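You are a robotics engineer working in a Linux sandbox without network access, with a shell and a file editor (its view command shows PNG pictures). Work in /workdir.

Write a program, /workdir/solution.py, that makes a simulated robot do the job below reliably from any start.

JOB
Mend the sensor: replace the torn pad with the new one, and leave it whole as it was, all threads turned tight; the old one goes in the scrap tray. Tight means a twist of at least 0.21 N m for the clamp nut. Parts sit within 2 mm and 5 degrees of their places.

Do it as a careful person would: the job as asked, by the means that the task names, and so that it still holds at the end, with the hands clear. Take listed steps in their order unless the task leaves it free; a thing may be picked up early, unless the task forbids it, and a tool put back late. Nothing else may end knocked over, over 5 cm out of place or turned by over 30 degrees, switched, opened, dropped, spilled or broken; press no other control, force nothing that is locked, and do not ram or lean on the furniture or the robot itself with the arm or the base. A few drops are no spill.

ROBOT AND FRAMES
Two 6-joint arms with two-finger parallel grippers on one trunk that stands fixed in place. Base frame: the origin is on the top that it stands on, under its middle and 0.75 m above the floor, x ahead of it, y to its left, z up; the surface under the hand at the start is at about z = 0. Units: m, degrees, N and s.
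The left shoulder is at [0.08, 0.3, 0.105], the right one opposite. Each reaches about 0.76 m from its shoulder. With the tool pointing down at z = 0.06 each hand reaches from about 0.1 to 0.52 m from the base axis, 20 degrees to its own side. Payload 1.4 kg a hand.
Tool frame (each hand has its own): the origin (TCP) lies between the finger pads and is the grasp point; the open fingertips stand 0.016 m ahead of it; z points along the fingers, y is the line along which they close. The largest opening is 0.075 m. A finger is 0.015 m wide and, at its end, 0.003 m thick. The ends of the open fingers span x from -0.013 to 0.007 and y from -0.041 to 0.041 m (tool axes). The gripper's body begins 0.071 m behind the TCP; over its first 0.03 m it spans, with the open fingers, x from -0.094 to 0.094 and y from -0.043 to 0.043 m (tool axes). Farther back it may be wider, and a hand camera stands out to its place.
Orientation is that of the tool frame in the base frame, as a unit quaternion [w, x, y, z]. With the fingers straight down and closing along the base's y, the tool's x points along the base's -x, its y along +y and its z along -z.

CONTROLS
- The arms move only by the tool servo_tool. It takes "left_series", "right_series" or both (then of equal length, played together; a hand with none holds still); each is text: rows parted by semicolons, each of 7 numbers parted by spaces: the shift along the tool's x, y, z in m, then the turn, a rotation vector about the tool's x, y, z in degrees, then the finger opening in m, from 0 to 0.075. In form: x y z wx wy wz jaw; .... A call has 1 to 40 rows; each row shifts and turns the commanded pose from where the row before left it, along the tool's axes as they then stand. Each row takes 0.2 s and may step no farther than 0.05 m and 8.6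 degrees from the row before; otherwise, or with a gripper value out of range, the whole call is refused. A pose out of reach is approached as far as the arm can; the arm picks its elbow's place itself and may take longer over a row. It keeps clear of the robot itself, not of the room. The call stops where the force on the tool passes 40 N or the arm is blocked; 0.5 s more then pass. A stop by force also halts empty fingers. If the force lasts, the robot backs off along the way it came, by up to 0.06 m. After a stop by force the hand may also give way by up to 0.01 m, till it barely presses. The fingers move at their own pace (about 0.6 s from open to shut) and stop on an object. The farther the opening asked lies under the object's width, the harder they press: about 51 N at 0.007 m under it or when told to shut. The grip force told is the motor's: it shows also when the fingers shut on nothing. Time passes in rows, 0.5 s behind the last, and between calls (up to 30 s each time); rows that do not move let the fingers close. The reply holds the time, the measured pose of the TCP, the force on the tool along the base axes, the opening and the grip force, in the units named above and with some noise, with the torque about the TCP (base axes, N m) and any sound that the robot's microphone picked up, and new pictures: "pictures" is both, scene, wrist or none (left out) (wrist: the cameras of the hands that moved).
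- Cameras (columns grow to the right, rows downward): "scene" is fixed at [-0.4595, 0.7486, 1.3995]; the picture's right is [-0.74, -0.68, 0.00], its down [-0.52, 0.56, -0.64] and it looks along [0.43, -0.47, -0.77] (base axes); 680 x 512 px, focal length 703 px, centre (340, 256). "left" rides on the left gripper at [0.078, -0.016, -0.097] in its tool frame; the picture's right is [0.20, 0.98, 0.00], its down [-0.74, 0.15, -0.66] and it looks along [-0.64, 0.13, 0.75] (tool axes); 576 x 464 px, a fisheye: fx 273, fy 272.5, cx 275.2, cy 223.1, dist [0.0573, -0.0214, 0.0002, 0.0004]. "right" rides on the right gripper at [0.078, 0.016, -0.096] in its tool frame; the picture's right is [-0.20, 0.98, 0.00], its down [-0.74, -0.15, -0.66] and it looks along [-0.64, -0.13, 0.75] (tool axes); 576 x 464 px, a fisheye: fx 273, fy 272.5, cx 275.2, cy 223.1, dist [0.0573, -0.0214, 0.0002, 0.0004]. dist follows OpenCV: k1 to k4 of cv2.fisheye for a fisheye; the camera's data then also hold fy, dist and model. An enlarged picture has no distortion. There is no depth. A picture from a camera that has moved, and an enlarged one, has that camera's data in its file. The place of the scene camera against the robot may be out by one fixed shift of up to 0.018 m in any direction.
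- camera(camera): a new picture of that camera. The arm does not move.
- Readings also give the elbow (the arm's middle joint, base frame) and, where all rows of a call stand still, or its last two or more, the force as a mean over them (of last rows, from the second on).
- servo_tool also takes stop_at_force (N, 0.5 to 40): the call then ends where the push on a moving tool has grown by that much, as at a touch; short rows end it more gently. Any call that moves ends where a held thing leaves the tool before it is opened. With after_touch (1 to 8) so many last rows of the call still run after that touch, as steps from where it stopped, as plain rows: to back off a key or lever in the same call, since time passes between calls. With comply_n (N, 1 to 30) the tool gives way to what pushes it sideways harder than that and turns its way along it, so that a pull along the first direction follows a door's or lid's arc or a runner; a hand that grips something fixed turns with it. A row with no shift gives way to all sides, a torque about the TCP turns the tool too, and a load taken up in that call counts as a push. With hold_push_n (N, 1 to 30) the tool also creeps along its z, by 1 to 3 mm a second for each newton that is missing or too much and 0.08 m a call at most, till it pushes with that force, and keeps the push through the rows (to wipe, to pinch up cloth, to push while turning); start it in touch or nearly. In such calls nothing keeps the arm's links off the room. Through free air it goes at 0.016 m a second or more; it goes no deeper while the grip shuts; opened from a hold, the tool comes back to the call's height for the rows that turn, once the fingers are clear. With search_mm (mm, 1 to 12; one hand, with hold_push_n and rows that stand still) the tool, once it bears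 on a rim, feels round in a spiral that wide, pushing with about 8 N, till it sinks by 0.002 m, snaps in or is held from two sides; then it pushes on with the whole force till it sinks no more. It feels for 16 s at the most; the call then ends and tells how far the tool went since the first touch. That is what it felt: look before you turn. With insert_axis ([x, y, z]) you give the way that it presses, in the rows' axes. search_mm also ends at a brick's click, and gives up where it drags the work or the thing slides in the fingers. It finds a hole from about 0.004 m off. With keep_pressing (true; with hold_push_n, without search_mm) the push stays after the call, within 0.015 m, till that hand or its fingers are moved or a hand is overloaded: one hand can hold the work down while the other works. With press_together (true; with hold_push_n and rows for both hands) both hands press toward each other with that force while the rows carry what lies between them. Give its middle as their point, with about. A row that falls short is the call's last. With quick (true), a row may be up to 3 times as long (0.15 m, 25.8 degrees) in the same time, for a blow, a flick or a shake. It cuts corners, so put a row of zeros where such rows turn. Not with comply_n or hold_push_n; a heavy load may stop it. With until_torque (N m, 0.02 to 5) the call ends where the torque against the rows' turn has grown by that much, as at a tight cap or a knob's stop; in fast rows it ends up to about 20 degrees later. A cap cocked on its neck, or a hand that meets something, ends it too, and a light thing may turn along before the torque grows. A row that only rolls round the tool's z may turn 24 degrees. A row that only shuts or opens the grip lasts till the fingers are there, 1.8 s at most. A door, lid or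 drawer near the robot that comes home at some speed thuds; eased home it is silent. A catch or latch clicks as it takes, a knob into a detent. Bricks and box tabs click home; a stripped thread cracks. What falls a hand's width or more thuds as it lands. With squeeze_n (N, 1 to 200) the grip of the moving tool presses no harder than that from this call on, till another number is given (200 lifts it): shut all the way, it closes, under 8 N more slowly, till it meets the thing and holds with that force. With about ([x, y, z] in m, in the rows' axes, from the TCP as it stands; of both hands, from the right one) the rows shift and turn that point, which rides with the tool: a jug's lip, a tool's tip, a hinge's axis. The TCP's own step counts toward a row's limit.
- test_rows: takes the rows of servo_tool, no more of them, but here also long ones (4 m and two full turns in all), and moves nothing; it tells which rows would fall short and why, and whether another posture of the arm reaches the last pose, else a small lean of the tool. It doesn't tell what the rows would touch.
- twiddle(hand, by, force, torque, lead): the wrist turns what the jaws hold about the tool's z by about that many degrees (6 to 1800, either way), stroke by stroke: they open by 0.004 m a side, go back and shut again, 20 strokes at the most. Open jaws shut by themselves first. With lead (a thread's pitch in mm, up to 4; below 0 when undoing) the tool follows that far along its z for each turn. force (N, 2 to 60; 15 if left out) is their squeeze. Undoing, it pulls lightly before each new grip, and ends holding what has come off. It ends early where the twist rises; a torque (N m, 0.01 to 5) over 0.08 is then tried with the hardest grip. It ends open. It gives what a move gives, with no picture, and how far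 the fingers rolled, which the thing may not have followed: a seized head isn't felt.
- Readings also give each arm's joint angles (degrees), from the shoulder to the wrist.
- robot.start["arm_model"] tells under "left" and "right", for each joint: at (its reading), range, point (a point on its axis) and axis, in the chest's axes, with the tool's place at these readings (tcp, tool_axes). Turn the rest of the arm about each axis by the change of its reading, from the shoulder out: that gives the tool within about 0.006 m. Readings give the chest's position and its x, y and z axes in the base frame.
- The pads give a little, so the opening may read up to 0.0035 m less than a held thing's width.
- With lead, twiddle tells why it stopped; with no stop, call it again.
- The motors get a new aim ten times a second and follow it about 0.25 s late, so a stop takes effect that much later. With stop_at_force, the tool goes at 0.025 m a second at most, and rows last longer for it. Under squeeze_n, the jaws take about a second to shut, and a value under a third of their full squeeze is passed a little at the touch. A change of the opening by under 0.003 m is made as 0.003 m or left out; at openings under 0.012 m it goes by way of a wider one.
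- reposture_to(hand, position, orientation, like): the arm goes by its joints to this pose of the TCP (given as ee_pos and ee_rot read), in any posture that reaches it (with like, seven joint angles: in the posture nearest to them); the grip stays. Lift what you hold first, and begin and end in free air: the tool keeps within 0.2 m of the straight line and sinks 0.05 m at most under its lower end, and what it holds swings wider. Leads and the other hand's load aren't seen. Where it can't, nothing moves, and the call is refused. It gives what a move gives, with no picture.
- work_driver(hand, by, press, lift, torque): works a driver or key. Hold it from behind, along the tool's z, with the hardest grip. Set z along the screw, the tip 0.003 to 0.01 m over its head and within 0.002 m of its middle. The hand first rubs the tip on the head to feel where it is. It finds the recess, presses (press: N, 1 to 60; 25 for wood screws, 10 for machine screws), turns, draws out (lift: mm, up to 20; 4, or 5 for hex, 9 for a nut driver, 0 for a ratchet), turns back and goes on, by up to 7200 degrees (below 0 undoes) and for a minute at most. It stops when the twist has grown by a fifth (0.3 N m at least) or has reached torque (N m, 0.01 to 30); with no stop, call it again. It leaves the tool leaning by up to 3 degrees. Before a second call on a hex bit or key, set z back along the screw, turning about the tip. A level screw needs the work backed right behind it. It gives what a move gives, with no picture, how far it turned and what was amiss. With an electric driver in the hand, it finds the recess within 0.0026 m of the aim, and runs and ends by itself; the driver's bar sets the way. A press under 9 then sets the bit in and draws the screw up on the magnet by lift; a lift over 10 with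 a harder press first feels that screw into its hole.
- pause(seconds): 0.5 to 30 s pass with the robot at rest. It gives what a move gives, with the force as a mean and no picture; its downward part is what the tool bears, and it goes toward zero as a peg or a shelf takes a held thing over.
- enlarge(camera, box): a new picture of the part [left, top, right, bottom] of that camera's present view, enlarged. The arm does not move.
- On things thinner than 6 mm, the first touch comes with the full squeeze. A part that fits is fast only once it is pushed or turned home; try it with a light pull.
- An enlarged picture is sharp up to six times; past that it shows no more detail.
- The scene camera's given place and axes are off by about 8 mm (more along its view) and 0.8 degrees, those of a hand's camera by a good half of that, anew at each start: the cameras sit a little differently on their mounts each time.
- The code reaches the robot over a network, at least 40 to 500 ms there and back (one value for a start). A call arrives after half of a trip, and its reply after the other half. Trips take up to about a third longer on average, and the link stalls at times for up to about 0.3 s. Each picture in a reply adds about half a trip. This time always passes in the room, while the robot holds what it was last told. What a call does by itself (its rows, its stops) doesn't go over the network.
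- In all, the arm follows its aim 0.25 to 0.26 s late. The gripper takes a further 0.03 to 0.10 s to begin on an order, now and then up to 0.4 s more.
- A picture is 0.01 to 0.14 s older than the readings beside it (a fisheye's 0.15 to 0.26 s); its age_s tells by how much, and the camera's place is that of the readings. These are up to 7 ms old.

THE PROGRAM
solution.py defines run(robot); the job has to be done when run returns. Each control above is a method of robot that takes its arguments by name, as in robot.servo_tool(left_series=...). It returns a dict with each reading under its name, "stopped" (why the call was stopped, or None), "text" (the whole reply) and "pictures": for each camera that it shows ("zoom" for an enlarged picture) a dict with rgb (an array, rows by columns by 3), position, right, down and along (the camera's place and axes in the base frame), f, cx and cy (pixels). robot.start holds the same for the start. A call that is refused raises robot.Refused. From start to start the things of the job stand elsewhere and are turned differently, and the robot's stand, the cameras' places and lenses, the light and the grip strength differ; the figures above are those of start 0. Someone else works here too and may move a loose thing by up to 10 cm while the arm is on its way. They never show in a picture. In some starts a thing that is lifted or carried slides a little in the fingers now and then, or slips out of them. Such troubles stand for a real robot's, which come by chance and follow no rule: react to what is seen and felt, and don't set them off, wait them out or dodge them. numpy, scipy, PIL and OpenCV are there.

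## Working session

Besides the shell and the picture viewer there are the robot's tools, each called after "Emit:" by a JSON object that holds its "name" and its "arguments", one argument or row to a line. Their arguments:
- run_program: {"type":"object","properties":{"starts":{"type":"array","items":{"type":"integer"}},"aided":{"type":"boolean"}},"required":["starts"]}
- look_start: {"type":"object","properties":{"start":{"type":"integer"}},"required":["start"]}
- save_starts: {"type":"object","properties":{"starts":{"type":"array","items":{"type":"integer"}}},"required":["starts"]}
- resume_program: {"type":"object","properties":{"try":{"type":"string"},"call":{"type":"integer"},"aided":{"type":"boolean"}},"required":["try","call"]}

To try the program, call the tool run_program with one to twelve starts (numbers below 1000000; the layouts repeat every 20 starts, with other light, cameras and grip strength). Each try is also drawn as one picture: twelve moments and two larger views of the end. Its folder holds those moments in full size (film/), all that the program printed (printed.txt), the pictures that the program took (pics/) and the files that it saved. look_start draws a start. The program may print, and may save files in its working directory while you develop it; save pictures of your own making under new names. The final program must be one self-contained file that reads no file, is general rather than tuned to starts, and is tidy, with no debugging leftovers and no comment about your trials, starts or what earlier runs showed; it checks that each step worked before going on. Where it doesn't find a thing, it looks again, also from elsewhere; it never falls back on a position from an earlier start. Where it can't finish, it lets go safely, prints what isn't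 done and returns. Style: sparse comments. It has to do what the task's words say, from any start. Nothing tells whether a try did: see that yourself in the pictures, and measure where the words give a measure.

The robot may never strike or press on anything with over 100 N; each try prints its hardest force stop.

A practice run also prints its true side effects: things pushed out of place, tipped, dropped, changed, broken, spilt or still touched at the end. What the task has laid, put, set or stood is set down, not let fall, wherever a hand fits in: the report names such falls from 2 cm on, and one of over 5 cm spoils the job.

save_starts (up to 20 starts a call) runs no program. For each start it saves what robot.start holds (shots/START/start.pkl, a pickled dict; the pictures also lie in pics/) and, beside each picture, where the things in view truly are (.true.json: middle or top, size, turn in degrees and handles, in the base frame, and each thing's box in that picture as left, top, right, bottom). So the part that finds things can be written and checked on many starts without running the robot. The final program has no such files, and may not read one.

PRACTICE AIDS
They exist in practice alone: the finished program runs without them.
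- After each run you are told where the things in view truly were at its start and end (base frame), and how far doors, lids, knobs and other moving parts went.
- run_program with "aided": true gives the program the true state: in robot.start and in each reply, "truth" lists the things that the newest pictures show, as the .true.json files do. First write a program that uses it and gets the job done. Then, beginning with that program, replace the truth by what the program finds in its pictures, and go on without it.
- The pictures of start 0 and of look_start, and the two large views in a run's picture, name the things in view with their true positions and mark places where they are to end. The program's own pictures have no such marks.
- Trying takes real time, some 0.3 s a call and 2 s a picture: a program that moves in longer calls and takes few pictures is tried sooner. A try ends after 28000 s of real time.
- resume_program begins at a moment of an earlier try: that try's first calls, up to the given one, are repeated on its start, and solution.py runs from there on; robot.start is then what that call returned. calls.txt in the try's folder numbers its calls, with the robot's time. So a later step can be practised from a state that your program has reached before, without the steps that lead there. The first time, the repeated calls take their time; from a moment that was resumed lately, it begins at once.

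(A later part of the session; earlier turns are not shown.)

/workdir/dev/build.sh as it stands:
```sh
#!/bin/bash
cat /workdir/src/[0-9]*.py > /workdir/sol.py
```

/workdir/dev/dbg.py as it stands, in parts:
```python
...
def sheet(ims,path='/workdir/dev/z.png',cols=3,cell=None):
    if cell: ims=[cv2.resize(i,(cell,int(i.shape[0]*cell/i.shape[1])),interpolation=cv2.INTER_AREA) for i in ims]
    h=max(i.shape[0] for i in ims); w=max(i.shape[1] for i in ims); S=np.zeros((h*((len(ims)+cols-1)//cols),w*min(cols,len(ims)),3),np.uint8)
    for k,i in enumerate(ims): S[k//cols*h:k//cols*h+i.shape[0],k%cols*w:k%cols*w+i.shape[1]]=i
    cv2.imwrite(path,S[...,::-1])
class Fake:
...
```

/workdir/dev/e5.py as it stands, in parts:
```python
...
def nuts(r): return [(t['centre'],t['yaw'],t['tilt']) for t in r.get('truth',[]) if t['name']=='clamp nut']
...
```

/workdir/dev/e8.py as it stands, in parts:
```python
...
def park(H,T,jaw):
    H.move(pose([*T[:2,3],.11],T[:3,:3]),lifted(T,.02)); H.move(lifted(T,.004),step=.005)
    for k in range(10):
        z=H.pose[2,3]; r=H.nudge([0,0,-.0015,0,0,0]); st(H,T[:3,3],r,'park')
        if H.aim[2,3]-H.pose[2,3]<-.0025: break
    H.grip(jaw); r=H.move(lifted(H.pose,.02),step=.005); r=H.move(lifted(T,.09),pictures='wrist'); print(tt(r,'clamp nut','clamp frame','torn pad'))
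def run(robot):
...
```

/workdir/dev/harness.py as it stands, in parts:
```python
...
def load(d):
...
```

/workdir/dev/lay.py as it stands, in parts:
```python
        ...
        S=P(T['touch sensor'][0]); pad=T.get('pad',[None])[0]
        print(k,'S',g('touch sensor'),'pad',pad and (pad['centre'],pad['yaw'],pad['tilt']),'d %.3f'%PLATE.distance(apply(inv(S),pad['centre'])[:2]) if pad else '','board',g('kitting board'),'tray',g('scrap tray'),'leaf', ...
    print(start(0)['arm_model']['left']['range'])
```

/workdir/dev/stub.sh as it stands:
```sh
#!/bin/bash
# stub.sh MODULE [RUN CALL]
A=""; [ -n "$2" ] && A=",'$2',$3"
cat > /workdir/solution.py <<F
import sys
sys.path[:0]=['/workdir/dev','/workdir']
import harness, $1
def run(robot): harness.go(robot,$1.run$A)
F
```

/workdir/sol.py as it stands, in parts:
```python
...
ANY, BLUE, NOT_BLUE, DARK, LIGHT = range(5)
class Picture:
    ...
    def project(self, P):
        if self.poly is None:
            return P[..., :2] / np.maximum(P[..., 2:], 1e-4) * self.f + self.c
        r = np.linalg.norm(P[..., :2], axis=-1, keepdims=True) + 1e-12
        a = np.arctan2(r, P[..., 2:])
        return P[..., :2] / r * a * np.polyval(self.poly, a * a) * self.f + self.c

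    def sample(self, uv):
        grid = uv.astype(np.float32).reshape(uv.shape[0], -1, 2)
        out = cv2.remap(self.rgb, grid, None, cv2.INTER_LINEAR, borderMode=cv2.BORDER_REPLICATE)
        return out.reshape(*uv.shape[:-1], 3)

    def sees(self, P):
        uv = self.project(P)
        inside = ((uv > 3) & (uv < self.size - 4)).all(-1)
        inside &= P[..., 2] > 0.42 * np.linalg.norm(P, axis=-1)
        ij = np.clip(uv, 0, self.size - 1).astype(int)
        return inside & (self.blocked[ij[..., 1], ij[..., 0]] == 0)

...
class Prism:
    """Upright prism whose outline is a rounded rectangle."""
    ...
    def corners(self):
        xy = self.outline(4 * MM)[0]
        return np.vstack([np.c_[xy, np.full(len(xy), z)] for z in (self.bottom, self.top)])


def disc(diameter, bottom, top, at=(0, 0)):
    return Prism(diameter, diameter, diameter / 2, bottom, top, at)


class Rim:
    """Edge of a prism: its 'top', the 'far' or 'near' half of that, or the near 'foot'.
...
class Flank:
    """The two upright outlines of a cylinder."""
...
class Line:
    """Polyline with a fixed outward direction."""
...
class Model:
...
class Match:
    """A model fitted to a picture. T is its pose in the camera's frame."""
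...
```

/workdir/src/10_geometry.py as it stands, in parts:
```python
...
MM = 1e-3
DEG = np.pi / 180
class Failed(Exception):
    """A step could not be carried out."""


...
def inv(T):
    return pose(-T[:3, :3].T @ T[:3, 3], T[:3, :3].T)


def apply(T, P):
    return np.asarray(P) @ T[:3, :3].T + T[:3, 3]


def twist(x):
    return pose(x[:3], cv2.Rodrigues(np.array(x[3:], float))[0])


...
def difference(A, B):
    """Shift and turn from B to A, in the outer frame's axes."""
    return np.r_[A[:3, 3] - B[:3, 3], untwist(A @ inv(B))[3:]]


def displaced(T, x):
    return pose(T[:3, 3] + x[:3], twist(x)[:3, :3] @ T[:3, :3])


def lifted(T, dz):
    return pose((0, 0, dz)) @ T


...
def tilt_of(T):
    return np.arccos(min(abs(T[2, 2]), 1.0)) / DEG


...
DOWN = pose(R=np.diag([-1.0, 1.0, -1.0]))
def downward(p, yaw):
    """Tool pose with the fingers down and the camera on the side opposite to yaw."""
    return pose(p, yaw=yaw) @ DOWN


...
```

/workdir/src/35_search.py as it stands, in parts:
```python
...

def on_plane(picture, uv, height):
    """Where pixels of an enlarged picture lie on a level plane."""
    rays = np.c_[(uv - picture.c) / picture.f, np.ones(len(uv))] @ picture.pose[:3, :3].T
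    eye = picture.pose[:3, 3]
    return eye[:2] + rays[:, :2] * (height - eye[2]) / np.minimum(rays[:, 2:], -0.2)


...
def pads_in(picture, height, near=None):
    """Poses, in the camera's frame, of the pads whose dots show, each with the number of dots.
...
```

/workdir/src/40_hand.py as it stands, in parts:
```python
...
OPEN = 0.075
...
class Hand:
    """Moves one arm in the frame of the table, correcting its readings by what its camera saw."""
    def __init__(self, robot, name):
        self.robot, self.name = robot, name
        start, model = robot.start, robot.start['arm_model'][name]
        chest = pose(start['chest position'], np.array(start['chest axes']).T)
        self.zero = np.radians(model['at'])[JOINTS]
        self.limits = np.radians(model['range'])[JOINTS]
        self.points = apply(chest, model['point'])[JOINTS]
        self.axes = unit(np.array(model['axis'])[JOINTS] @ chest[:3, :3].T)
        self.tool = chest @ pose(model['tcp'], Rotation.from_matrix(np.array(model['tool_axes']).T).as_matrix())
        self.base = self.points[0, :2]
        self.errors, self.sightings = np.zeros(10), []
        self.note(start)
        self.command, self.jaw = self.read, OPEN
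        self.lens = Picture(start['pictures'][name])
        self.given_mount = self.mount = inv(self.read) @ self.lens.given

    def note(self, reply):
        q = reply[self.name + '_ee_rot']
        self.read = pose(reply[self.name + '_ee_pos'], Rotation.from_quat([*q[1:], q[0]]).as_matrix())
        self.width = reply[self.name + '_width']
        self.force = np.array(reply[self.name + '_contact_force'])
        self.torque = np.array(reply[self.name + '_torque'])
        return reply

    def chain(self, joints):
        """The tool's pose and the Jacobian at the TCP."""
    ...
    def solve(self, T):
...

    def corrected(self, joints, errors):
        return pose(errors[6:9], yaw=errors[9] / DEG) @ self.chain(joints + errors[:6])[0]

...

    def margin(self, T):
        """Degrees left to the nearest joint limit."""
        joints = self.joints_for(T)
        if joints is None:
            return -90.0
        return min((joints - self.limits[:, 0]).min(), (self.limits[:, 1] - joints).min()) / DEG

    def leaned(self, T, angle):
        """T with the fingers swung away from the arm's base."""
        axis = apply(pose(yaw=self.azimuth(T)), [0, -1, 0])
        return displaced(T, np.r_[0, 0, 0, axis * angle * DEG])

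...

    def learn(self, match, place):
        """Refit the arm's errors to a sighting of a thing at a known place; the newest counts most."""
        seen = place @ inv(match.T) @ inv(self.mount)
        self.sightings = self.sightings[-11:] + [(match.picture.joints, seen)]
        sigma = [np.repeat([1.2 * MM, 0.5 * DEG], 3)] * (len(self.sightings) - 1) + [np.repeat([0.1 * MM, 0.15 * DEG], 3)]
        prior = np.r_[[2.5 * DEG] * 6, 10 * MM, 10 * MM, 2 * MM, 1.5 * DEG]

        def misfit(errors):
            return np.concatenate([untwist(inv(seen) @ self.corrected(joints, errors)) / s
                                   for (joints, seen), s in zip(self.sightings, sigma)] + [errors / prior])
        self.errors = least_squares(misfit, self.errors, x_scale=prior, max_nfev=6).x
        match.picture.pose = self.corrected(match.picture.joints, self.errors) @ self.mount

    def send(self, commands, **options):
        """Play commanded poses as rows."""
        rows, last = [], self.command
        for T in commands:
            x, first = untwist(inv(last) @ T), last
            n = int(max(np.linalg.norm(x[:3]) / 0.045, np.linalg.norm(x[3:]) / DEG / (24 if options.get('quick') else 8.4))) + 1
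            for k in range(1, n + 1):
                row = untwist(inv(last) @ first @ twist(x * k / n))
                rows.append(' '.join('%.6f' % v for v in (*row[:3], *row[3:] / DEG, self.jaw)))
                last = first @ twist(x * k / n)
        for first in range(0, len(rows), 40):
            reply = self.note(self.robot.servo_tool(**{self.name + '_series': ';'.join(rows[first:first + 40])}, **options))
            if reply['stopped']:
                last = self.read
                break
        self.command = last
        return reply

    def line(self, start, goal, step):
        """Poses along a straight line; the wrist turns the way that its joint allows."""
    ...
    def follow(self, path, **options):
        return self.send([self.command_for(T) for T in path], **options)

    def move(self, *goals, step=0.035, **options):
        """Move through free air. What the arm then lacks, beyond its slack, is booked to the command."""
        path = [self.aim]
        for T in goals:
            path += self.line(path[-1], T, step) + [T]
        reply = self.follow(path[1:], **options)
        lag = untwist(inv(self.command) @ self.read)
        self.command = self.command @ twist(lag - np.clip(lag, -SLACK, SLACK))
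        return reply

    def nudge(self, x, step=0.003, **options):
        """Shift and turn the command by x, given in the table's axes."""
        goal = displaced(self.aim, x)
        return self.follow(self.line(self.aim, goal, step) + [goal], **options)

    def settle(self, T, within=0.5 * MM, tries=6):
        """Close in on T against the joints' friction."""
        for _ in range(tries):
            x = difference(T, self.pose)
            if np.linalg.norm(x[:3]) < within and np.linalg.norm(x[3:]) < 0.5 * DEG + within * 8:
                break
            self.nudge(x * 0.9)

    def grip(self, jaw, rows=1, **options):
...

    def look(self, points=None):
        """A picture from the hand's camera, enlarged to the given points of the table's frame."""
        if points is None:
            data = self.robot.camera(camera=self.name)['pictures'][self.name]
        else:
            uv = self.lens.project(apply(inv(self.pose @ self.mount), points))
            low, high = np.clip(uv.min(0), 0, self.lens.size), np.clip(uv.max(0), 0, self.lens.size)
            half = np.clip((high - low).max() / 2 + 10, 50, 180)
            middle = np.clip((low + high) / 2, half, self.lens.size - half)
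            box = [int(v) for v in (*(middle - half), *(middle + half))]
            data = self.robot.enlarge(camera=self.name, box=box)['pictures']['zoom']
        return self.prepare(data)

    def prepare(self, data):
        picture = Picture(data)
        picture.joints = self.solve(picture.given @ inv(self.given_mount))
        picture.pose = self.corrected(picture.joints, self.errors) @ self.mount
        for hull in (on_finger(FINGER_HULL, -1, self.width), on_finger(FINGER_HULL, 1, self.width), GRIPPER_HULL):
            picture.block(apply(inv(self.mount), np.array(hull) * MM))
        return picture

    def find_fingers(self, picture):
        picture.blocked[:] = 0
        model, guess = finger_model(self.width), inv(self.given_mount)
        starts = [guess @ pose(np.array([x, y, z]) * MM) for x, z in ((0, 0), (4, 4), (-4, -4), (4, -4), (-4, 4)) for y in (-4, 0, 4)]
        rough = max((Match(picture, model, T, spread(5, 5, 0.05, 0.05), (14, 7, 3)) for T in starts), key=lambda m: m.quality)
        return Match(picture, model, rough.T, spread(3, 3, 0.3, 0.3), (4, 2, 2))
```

```bash
cd /workdir
cat > src/30_models.py <<'E'
# ---------------------------------------------------------------- shapes (mm)

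STUD_X, THREAD_TURNS, THREAD_PITCH = 46.0, 6.0, 1.0
POCKET_FLOOR, BODY_TOP, FRAME_TOP, THREAD_TOP, STUD_TOP = 43.0, 47.5, 55.5, 61.5, 64.5
FRAME_HEIGHT, NUT_HEIGHT, PAD_HEIGHT, TRAY_FLOOR = 8.0, 15.0, 18.0, 4.0
DOTS, DOT_PITCH, DOT_RADIUS = np.array([9, 7]), np.array([4.0, 3.71]), 0.6
TIP = 16.0

PLATE = Prism(159.7, 109.7, 2, 0, 14)
BODY = Prism(119.9, 47.9, 1.5, 16.6, 46.7)


def frame_model(z=0.0, weight=1.0, holes=True):
    slab = Prism(119.9, 53.9, 3, z, z + FRAME_HEIGHT - 0.5)
    edges = [Rim(slab, 'far', BLUE, weight), Rim(slab, 'foot', BLUE, weight)]
    edges.append(Rim(Prism(41.6, 31.4, 0, z, z + FRAME_HEIGHT), 'near', NOT_BLUE, weight))
    if holes:
        edges += [Rim(disc(7.4, z, z + FRAME_HEIGHT, (x, 0)), 'top', ANY, step=1) for x in (-STUD_X, STUD_X)]
    return Model(edges, [slab])


def nut_model(z=0.0, x=0.0):
    knob, hole = (disc(d, z, z + NUT_HEIGHT, (x, 0)) for d in (27.55, 6.3))
    return Model([Rim(knob, 'top', ANY, step=1.5), Rim(hole, 'top', ANY, step=1), Rim(knob, 'foot', ANY, 0.4, 1.5)], [knob])


def stud_model(z, x):
    shank = disc(6, z, STUD_TOP - 1.5, (x, 0))
    return Model([Flank(shank, ANY, step=1), Rim(disc(4, z, STUD_TOP, (x, 0)), 'top', ANY, step=0.7)], [shank])


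def base_model(bare):
    edges = [Rim(PLATE, 'far', DARK, step=3), Rim(Prism(157, 107.3, 2, 0, 15.2), 'near', LIGHT, 0.5, 3)]
    edges += [Rim(disc(6.3, 15, 16.4, (x, y)), 'top', ANY, step=1) for x in (-68, 68) for y in (-42, 42)]
    edges.append(Rim(BODY, 'foot', DARK, 0.5))
    if bare:
        edges.append(Rim(BODY, 'far', DARK))
    return Model(edges, [BODY])


# A finger's outline as the hand camera sees it: x, distance from its gripping face, z.
FINGER_FRONT = [(7, 2.6, 14.8), (7, 3.3, 13), (7, 3.9, 10.2), (7, 4.5, 7.2), (7, 5.3, 2.2), (7, 6.35, -3),
                (7, 7.25, -8), (7, 8.2, -12.8), (7, 9.95, -17.2), (7, 13.1, -25.2), (7, 16.2, -32.5)]
FINGER_BACK = [(5.9, 0.2, 15.6), (4.3, 0.2, 16), (-3.1, 0.2, 16), (-6.3, 0.2, 14), (-8.6, 0.2, 11.1),
               (-13.5, 0.15, 5.4), (-18.3, 0.3, 0), (-23.1, 0.6, -5.4), (-27.8, 0.95, -10.9)]
FINGER_HULL = FINGER_FRONT + FINGER_BACK + [(7, 0, 16), (7, 24, -50), (7, 24, -72), (7, 0, -72), (-40, 0, -25),
                                            (-55, 0, -43), (-75, 0, -66), (-75, 24, -72)]
GRIPPER_HULL = [(x, y, z) for x in (-94, 8) for y in (-60, 60) for z in (-60, -140)]
WRIST_HULL = [(x, y, z) for x, z in ((-94, -71), (-135, -120), (100, -75)) for y in (-43, 0, 43)]


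def on_finger(points, side, width):
    return np.array(points, float) * [1, side, 1] + [0, side * width / MM / 2, 0]


def finger_model(width):
    return Model(Line(on_finger(outline, side, width), (0, side * out, 0), DARK)
                 for side in (-1, 1) for outline, out in ((FINGER_FRONT, 1), (FINGER_BACK, -1)))


E
python3 - <<'E'
p='/workdir/src/35_search.py'; s=open(p).read()
s=s.replace('''def on_plane(''','''CELL = 1.5 * MM


class Plan:
    """A picture laid out on a level plane, as if seen from straight above."""

    def __init__(self, picture, height):
        self.height = height
        self.xy = picture.pose[:2, 3] + np.moveaxis(np.mgrid[-200:200, -200:200], 0, -1) * CELL
        P = apply(inv(picture.pose), np.dstack([self.xy, np.full(self.xy.shape[:2], height)]))
        self.rgb, self.seen = picture.sample(picture.project(P)), picture.sees(P)
        self.rgb *= 128 / np.median(self.rgb[self.seen], 0) if self.seen.any() else 1

    def tint(self, channel, against):
        return (self.rgb[..., channel] - self.rgb[..., against]) / (self.rgb.sum(-1) + 30)

    def blue(self):
        return (self.tint(2, 0) - 0.1) / 0.15

    def red(self):
        return (self.tint(0, 1) - 0.1) / 0.15

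    def dark(self):
        return (65 - self.rgb.mean(-1)) / 25

    def edges(self):
        shade = cv2.GaussianBlur(np.log(self.rgb.mean(-1) + 20), (0, 0), 0.6)
        return np.hypot(*np.gradient(shade)) / 0.06

    @staticmethod
    def stamp(yaw, size):
        """Coordinates, in a turned thing's own frame, of the cells around it."""
        n = int(size / CELL)
        return np.moveaxis(np.mgrid[-n:n + 1, -n:n + 1], 0, -1) * CELL @ pose(yaw=yaw)[:2, :2]

    def peaks(self, feature, template, yaws):
        """Scores and poses of the best places for a template that tells where the feature is and is not."""
        feature = (np.clip(feature, 0, 1) * self.seen).astype(np.float32)
        scores = []
        for yaw in yaws:
            on, off = template(self.stamp(yaw, 0.105))
            scores.append(cv2.filter2D(feature, -1, on / on.sum() - off / off.sum(), borderType=cv2.BORDER_CONSTANT))
        best, turn = np.max(scores, 0), np.argmax(scores, 0)
        return [(best[i, j], pose((*self.xy[i, j], self.height), yaw=yaws[turn[i, j]]))
                for i, j in np.argwhere((best == cv2.dilate(best, np.ones((21, 21)))) & (best > 0.3))]

    def bare(self):
        """Cells that show nothing but the table."""
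        coloured = np.maximum(abs(self.tint(2, 0)), abs(self.tint(0, 1))) > 0.05
        busy = (coloured | (self.edges() > 1) | (self.rgb.mean(-1) < 65)).astype(np.float32)
        return self.seen & (cv2.blur(busy, (3, 3)) < 0.3)


def on_plane(''',1)
open(p,'w').write(s)

p='/workdir/src/40_hand.py'; s=open(p).read()
s=s.replace("self.errors, self.sightings = np.zeros(10), []","self.errors, self.offset, self.sightings = np.zeros(10), np.zeros(6), []")
s=s.replace("self.command, self.jaw = self.read, OPEN","self.command, self.jaw, self.held = self.read, OPEN, None")
a=s.index('    def corrected('); b=s.index('    def margin(')
s=s[:a]+'''    def modelled(self, joints, errors):
        return pose(errors[6:9], yaw=errors[9] / DEG) @ self.chain(joints + errors[:6])[0]

    def corrected(self, joints):
        return displaced(self.modelled(joints, self.errors), self.offset)

    @property
    def pose(self):
        return self.corrected(self.solve(self.read))

    @property
    def aim(self):
        return self.corrected(self.solve(self.command))

    def joints_for(self, T):
        joints = self.solve(inv(pose(self.errors[6:9], yaw=self.errors[9] / DEG)) @ displaced(T, -self.offset))
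        return None if joints is None else joints - self.errors[:6]

'''+s[b:]
a=s.index('    def learn('); b=s.index('    def send(')
s=s[:a]+'''    def learn(self, picture, T, place):
        """Refit the joints' errors to a thing at a known place, seen at T; the rest becomes an offset."""
        seen = place @ inv(T) @ inv(self.mount)
        self.sightings = self.sightings[-11:] + [(picture.joints, seen)]
        sigma = np.repeat([1 * MM, 0.35 * DEG], 3)
        prior = np.r_[[2.5 * DEG] * 6, 10 * MM, 10 * MM, 2 * MM, 1.5 * DEG]

        def misfit(errors):
            return np.concatenate([difference(tool, self.modelled(joints, errors)) / sigma
                                   for joints, tool in self.sightings] + [errors / prior])
        self.errors = least_squares(misfit, self.errors, x_scale=prior, max_nfev=4).x
        self.offset = difference(seen, self.modelled(picture.joints, self.errors))
        picture.pose = seen @ self.mount

'''+s[b:]
s=s.replace("picture.pose = self.corrected(picture.joints, self.errors) @ self.mount","picture.pose = self.corrected(picture.joints) @ self.mount")
s=s.replace('''            path += self.line(path[-1], T, step) + [T]
        reply = self.follow(path[1:], **options)''','''            path += self.line(path[-1], T, step) + [T]
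        reply = self.follow(path[1:] + [path[-1]] * rest, **options)''').replace("def move(self, *goals, step=0.035, **options)","def move(self, *goals, step=0.035, rest=0, **options)")
s=s.replace('''            if np.linalg.norm(x[:3]) < within and np.linalg.norm(x[3:]) < 0.5 * DEG + within * 8:
                break
            self.nudge(x * 0.9)
''','''            if np.linalg.norm(x[:3]) < within and np.linalg.norm(x[3:]) < 0.3 * DEG + within * 8:
                break
            if np.linalg.norm(difference(self.aim, self.pose)[:3]) > 6 * MM:
                raise Retry('the %s hand met something' % self.name)
            self.nudge(x * 0.9)

    def feel(self, way, limit, step=2 * MM):
        """Go up (1) or down (-1) until something holds the hand back; tells whether it did."""
        start, behind = self.pose[2, 3], 0.0
        while way * (self.pose[2, 3] - start) < limit:
            z = self.pose[2, 3]
            self.nudge([0, 0, way * step, 0, 0, 0])
            behind = max(behind + step - way * (self.pose[2, 3] - z), 0.0)
            if behind > 2.2 * MM and (-way * self.force[2] > 5 or behind > 5 * MM):
                return True
        return False

    def wiggle(self, radius, turn):
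        """Rub a circle around the present aim, turning to and fro."""
        aim, phase = self.aim, np.arange(14) * np.pi / 4
        path = [displaced(aim, np.r_[radius * np.cos(a), radius * np.sin(a), 0, 0, 0, turn * DEG * np.sin(0.6 * a)]) for a in phase]
        self.follow(path + [aim, aim])

    def relax(self):
        """Take the sideways strain off what the hand holds."""
        self.nudge(difference(self.pose, self.aim) * [0.7, 0.7, 0.4, 0.5, 0.5, 0.5])

    def viewpoint(self, point, height=0.16):
        """A tool pose from which the camera has a free view of a point."""
        azimuth, distance = self.azimuth(pose(point)), np.linalg.norm(point[:2] - self.base)
        radius = np.clip(distance - 0.02, 0.17, 0.35)
        lean = np.arctan2(distance - radius + 0.08, height + 0.1 - point[2]) / DEG - 27
        return self.leaned(downward(apply(pose((*self.base, 0), yaw=azimuth), [radius, 0, height]), azimuth), max(lean, 0))
''')
s=s.replace('''    def look(self, points=None):
        """A picture from the hand's camera, enlarged to the given points of the table's frame."""
        if points is None:
            data = self.robot.camera(camera=self.name)['pictures'][self.name]
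        else:
            uv = self.lens.project(apply(inv(self.pose @ self.mount), points))
            low, high = np.clip(uv.min(0), 0, self.lens.size), np.clip(uv.max(0), 0, self.lens.size)
            half = np.clip((high - low).max() / 2 + 10, 50, 180)
            middle = np.clip((low + high) / 2, half, self.lens.size - half)
''','''    def look(self, point=None, radius=None):
        """A picture from the hand's camera, enlarged to the surroundings of a point if one is given."""
        if point is None:
            data = self.robot.camera(camera=self.name)['pictures'][self.name]
        else:
            P = apply(inv(self.pose @ self.mount), point)
            half = np.clip(self.lens.f[0] * radius / np.linalg.norm(P), 50, 180)
            middle = np.clip(self.lens.project(P), half, self.lens.size - half)
''')
a=s.index('    def find_fingers(')
s=s[:a]+'''    def find_fingers(self):
        """Tell from the fingers' outlines how the camera sits on the hand."""
        picture = self.look(apply(self.pose, [0, 0, 0.005]), 0.06)
        picture.blocked[:] = 0
        model, guess = finger_model(self.width), inv(self.given_mount)
        starts = [guess @ pose(np.array([x, y, z]) * MM)
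                  for x, z in ((0, 0), (4, 4), (-4, -4), (4, -4), (-4, 4)) for y in (-4, 0, 4)]
        rough = max((Match(picture, model, T, spread(5, 5, 0.05, 0.05), (14, 7, 3)) for T in starts), key=lambda m: m.quality)
        match = Match(picture, model, rough.T, spread(3, 3, 0.3, 0.3), (4, 2, 2))
        if match.quality < 0.7:
            return False
        self.mount = inv(match.T)
        return True


'''
open(p,'w').write(s)
p='/workdir/src/10_geometry.py'; s=open(p).read()
s=s.replace('''    """A step could not be carried out."""
''','''    """A step cannot be carried out."""


class Retry(Exception):
    """A step went wrong in a way that looking again can mend."""
''')
open(p,'w').write(s)
E
cat > src/50_things.py <<'E'
# ---------------------------------------------------------------- the things

class Thing:
    """Found roughly by a template on a plan view, then exactly by its edges. Its origin is at its foot."""
    levels, yaws, view, enough = (0,), range(0, 180, 6), 0.08, 0.62
    pose, doubted = None, False

    def __init__(self, name, shape):
        self.name, self.shape = name, shape

    def middle(self, T):
        return apply(T, [0, 0, self.shape.top * 0.7])

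    def candidates(self, picture):
        found = []
        for level in self.levels:
            plan = Plan(picture, level * MM + self.shape.top)
            found += [(score, lifted(T, -self.shape.top)) for score, T in plan.peaks(self.feature(plan), self.template, self.yaws)]
        return [T for _, T in sorted(found, key=lambda item: -item[0])[:4]]

    def measure(self, picture, guess, doubt):
        """The pose in the camera's frame, or None. doubt tells how far off the guess may be (mm)."""
        T, model = inv(picture.pose) @ guess, self.model()
        pixels = doubt * MM * picture.f[0] / np.linalg.norm(T[:3, 3])
        reaches = [reach for reach in (24, 12) if reach < 1.5 * pixels] + [6, 3, 2]
        starts = [T] + [T @ pose(apply(pose(yaw=a), [0.6 * doubt * MM, 0, 0])) for a in range(45, 360, 90)]
        best = max((Match(picture, model, start, self.spread(doubt), reaches) for start in starts), key=lambda m: m.count)
        return best.T if best.quality > self.enough and best.count > 35 else None

    def spread(self, doubt):
        return spread(doubt, doubt, doubt / 3, doubt / 2)


class Tray(Thing):
    def __init__(self):
        super().__init__('scrap tray', Prism(140, 110, 8, 0, 25))

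    def feature(self, plan):
        return plan.red()

    def template(self, xy):
        gap = self.shape.distance(xy) / MM
        return gap < -2, (gap > 4) & (gap < 15)

    def measure(self, picture, guess, doubt):
        plan = Plan(picture, self.shape.top * 0.6)
        score, T = max(plan.peaks(plan.red(), self.template, self.yaws), key=lambda item: item[0], default=(0, None))
        return inv(picture.pose) @ lifted(T, -plan.height) if score > 0.55 else None


class Part(Thing):
    """A thing that is handled. grips maps the hand's turn on it to its width there (mm).

    tip is the fingertips' height over its foot, entry how far it sinks once it meets its seat (mm).
    """
    levels, turns, leans = (0, 15, 50), (0, 180), (0, -8, 8, -15, 15, -22, 22)

    def __init__(self, name, shape, seat, seated=True):
        super().__init__(name, shape)
        self.seat, self.seated, self.hold = pose(np.array(seat) * MM), seated, None

    def grasp(self, turn, lean):
        height = (self.tip + 6 * abs(np.sin(lean * DEG))) * MM
        return pose((0, 0, height), yaw=turn) @ twist([0, 0, 0, 0, lean * DEG, 0]) @ DOWN @ pose((0, 0, -TIP * MM))


class Frame(Part):
    grips, tip, squeeze, entry = {0: 54, 180: 54}, 1.5, 35, STUD_TOP - BODY_TOP

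    def __init__(self):
        super().__init__('clamp frame', Prism(120, 54, 3, 0, FRAME_HEIGHT), (0, 0, BODY_TOP))

    def model(self):
        return frame_model()

    def feature(self, plan):
        return plan.blue()

    def template(self, xy):
        gap, window = self.shape.distance(xy) / MM, Prism(42, 32, 0, 0, 0).distance(xy) / MM
        return (gap < -1) & (window > 1), (gap > 4) & (gap < 12) | (window < -3)


class Nut(Part):
    grips, tip, squeeze, entry = dict.fromkeys(range(0, 360, 30), 27), 4.0, 30, STUD_TOP - THREAD_TOP
    turns, leans, yaws, view = range(0, 360, 30), (0,), (0,), 0.07

    def __init__(self, side):
        super().__init__('clamp nut', disc(28, 0, NUT_HEIGHT), (side * STUD_X, 0, THREAD_TOP))
        self.engaged, self.tight = THREAD_TURNS, False

    def model(self):
        return nut_model()

    def feature(self, plan):
        return plan.edges()

    def template(self, xy):
        r = np.linalg.norm(xy, axis=-1) / MM
        return (abs(r - 13.8) < 0.9) + 2.0 * (abs(r - 3.1) < 0.9), abs(r - 8.5) < 2.5

    def spread(self, doubt):
        return spread(doubt, doubt, doubt, 0.01)


class Pad(Part):
    grips, tip, squeeze, entry = {0: 30, 90: 40, 180: 30, 270: 40}, 8.0, 14, BODY_TOP - POCKET_FLOOR
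    view = 0.04

    def __init__(self, torn):
        super().__init__('torn pad' if torn else 'new pad', Prism(50, 40, 0, 0, PAD_HEIGHT), (0, 0, POCKET_FLOOR), torn)
        self.torn = torn

    def candidates(self, picture):
        """Places that tile the view: the dots show only in an enlarged picture."""
        ahead = pose((*picture.pose[:2, 3], 0), yaw=np.arctan2(picture.pose[1, 2], picture.pose[0, 2]) / DEG)
        return [ahead @ pose((x, y, 0.008)) for x in (0.11, 0.0) for y in (0, -0.12, 0.12)]

    def measure(self, picture, guess, doubt):
        near = inv(picture.pose) @ guess
        for T, dots in pads_in(picture, guess[2, 3] + PAD_HEIGHT * MM, near if doubt < 5 else None):
            place = picture.pose @ T
            if self.is_torn(picture, T) == self.torn and tilt_of(place) < 40 and abs(place[2, 3] - guess[2, 3]) < 0.06:
                return T if T[:3, 0] @ near[:3, 0] > 0 else T @ pose(yaw=180)
        return None

    @staticmethod
    def is_torn(picture, T):
        """A tear shows as dark and light between the dots."""
        ij = np.moveaxis(np.mgrid[-3.5:4:0.5, -2.5:3], 0, -1)
        P = np.dstack([ij * DOT_PITCH, np.full(ij.shape[:2], PAD_HEIGHT)]) * MM
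        shade = np.log(picture.sample(picture.project(apply(T, P))).mean(-1) + 10)
        return (abs(shade - np.median(shade, 1, keepdims=True))[:, 1:-1] > 0.3).sum() > 4


class Sensor(Thing):
    view = 0.095

    def __init__(self, frame, nuts):
        super().__init__('sensor', Prism(120, 54, 3, 0, FRAME_TOP))
        self.frame, self.nuts = frame, nuts

    def model(self):
        model = base_model(bare=not self.frame.seated) + Model([], [Prism(40, 30, 3, BODY_TOP, POCKET_FLOOR + PAD_HEIGHT)])
        if self.frame.seated:
            model += frame_model(BODY_TOP, 0.4, holes=False)
        for nut in self.nuts:
            x = nut.seat[0, 3] / MM
            if not nut.seated:
                model += stud_model(FRAME_TOP if self.frame.seated else BODY_TOP, x)
            elif nut.engaged == THREAD_TURNS:
                model += nut_model(FRAME_TOP, x)
            else:
                model += Model([], [disc(29, FRAME_TOP, THREAD_TOP + NUT_HEIGHT, (x, 0))])
        return model

    def feature(self, plan):
        return plan.blue() if self.frame.seated else plan.dark()

    def template(self, xy):
        if self.frame.seated:
            return self.frame.template(xy)
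        gap = self.shape.distance(xy) / MM
        return (gap < -3) & (abs(xy[..., 0]) > 0.027), (gap > 10) & (gap < 22)


E
dev/build.sh; cat > dev/t_search.py <<'E'
import sys,time; sys.path[:0]=['/workdir/dev','/workdir']
from dbg import *; import harness
L=harness.load('/workdir/runs/012_start1'); H=Hand(Fake(L[0][2]),'left'); ims=[]
fr=Frame(); nuts=[Nut(-1),Nut(1)]; S=Sensor(fr,nuts)
for n,(k,kw,r) in enumerate(L):
    if 'left' in r.get('pictures',{}) and n:
        H.note(r); pic=H.prepare(r['pictures']['left']); print(n,[(t['name'],t['centre'][:2]) for t in r['truth'] if t['name'][:5] in('clamp','touch')])
        im=pic.rgb.astype(np.uint8).copy(); fr.seated=n<150
        for th,c in((nuts[0],(255,0,0)),(fr,(0,255,0)),(S,(255,255,0))):
            t=time.time(); C=th.candidates(pic); print('  ',th.name,'%.2f s'%(time.time()-t),[(T[:3,3]*1000).round().tolist() for T in C])
            for i,T in enumerate(C):
                for u in pic.project(apply(inv(pic.pose)@T,th.shape.corners()[len(th.shape.corners())//2:])): cv2.circle(im,tuple(u.round().astype(int).tolist()),1,c if i==0 else tuple(v//2 for v in c),-1)
        p=Plan(pic,0); b=p.rgb.clip(0,255).astype(np.uint8); b[~p.bare()]//=3; ims+=[im,b[::-1,::-1]]
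sheet(ims,cols=4,cell=480)
E
python3 dev/t_search.py
```

```text
77 [('touch sensor', [0.266, 0.044]), ('clamp frame', [0.266, 0.044]), ('clamp nut', [0.204, 0.199]), ('clamp nut', [0.279, 0.0])]
   clamp nut 0.25 s [[290.0, -23.0, 15.0], [304.0, -39.0, 0.0], [259.0, 18.0, 50.0], [269.0, 127.0, 0.0]]
   clamp frame 1.57 s [[268.0, 39.0, 15.0], [245.0, 61.0, 50.0], [278.0, 31.0, 0.0], [217.0, 133.0, 50.0]]
   sensor 0.57 s [[247.0, 60.0, 0.0], [218.0, 132.0, 0.0]]
144 [('touch sensor', [0.266, 0.044]), ('clamp frame', [0.266, 0.044]), ('clamp nut', [0.204, 0.199]), ('clamp nut', [0.202, 0.258])]
   clamp nut 0.25 s [[194.0, 204.0, 0.0], [299.0, -26.0, 0.0], [188.0, 208.0, 15.0], [285.0, -5.0, 15.0]]
   clamp frame 1.61 s [[264.0, 31.0, 15.0], [242.0, 64.0, 50.0], [278.0, 6.0, 0.0], [245.0, 141.0, 50.0]]
   sensor 0.48 s [[243.0, 61.0, 0.0], [248.0, 139.0, 0.0], [216.0, 135.0, 0.0]]
172 [('touch sensor', [0.266, 0.044]), ('clamp frame', [0.264, 0.367]), ('clamp nut', [0.204, 0.199]), ('clamp nut', [0.202, 0.258])]
   clamp nut 0.23 s [[193.0, 260.0, 0.0], [192.0, 203.0, 0.0], [192.0, 267.0, 15.0], [192.0, 215.0, 15.0]]
   clamp frame 1.60 s [[255.0, 363.0, 0.0], [250.0, 363.0, 15.0], [178.0, 365.0, 0.0], [331.0, 357.0, 0.0]]
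   sensor 0.52 s [[481.0, 71.0, 0.0], [433.0, 140.0, 0.0], [294.0, 398.0, 0.0], [489.0, 119.0, 0.0]]
202 [('touch sensor', [0.266, 0.044]), ('clamp frame', [0.264, 0.367]), ('clamp nut', [0.204, 0.199]), ('clamp nut', [0.202, 0.258])]
   clamp nut 0.23 s [[209.0, 264.0, 0.0], [203.0, 252.0, 15.0], [208.0, 205.0, 0.0], [203.0, 198.0, 15.0]]
   clamp frame 1.82 s [[274.0, 367.0, 0.0], [263.0, 348.0, 15.0], [236.0, 303.0, 50.0], [238.0, 303.0, 50.0]]
   sensor 0.52 s [[238.0, 72.0, 0.0], [98.0, 319.0, 0.0], [293.0, -107.0, 0.0], [251.0, 310.0, 0.0]]
```

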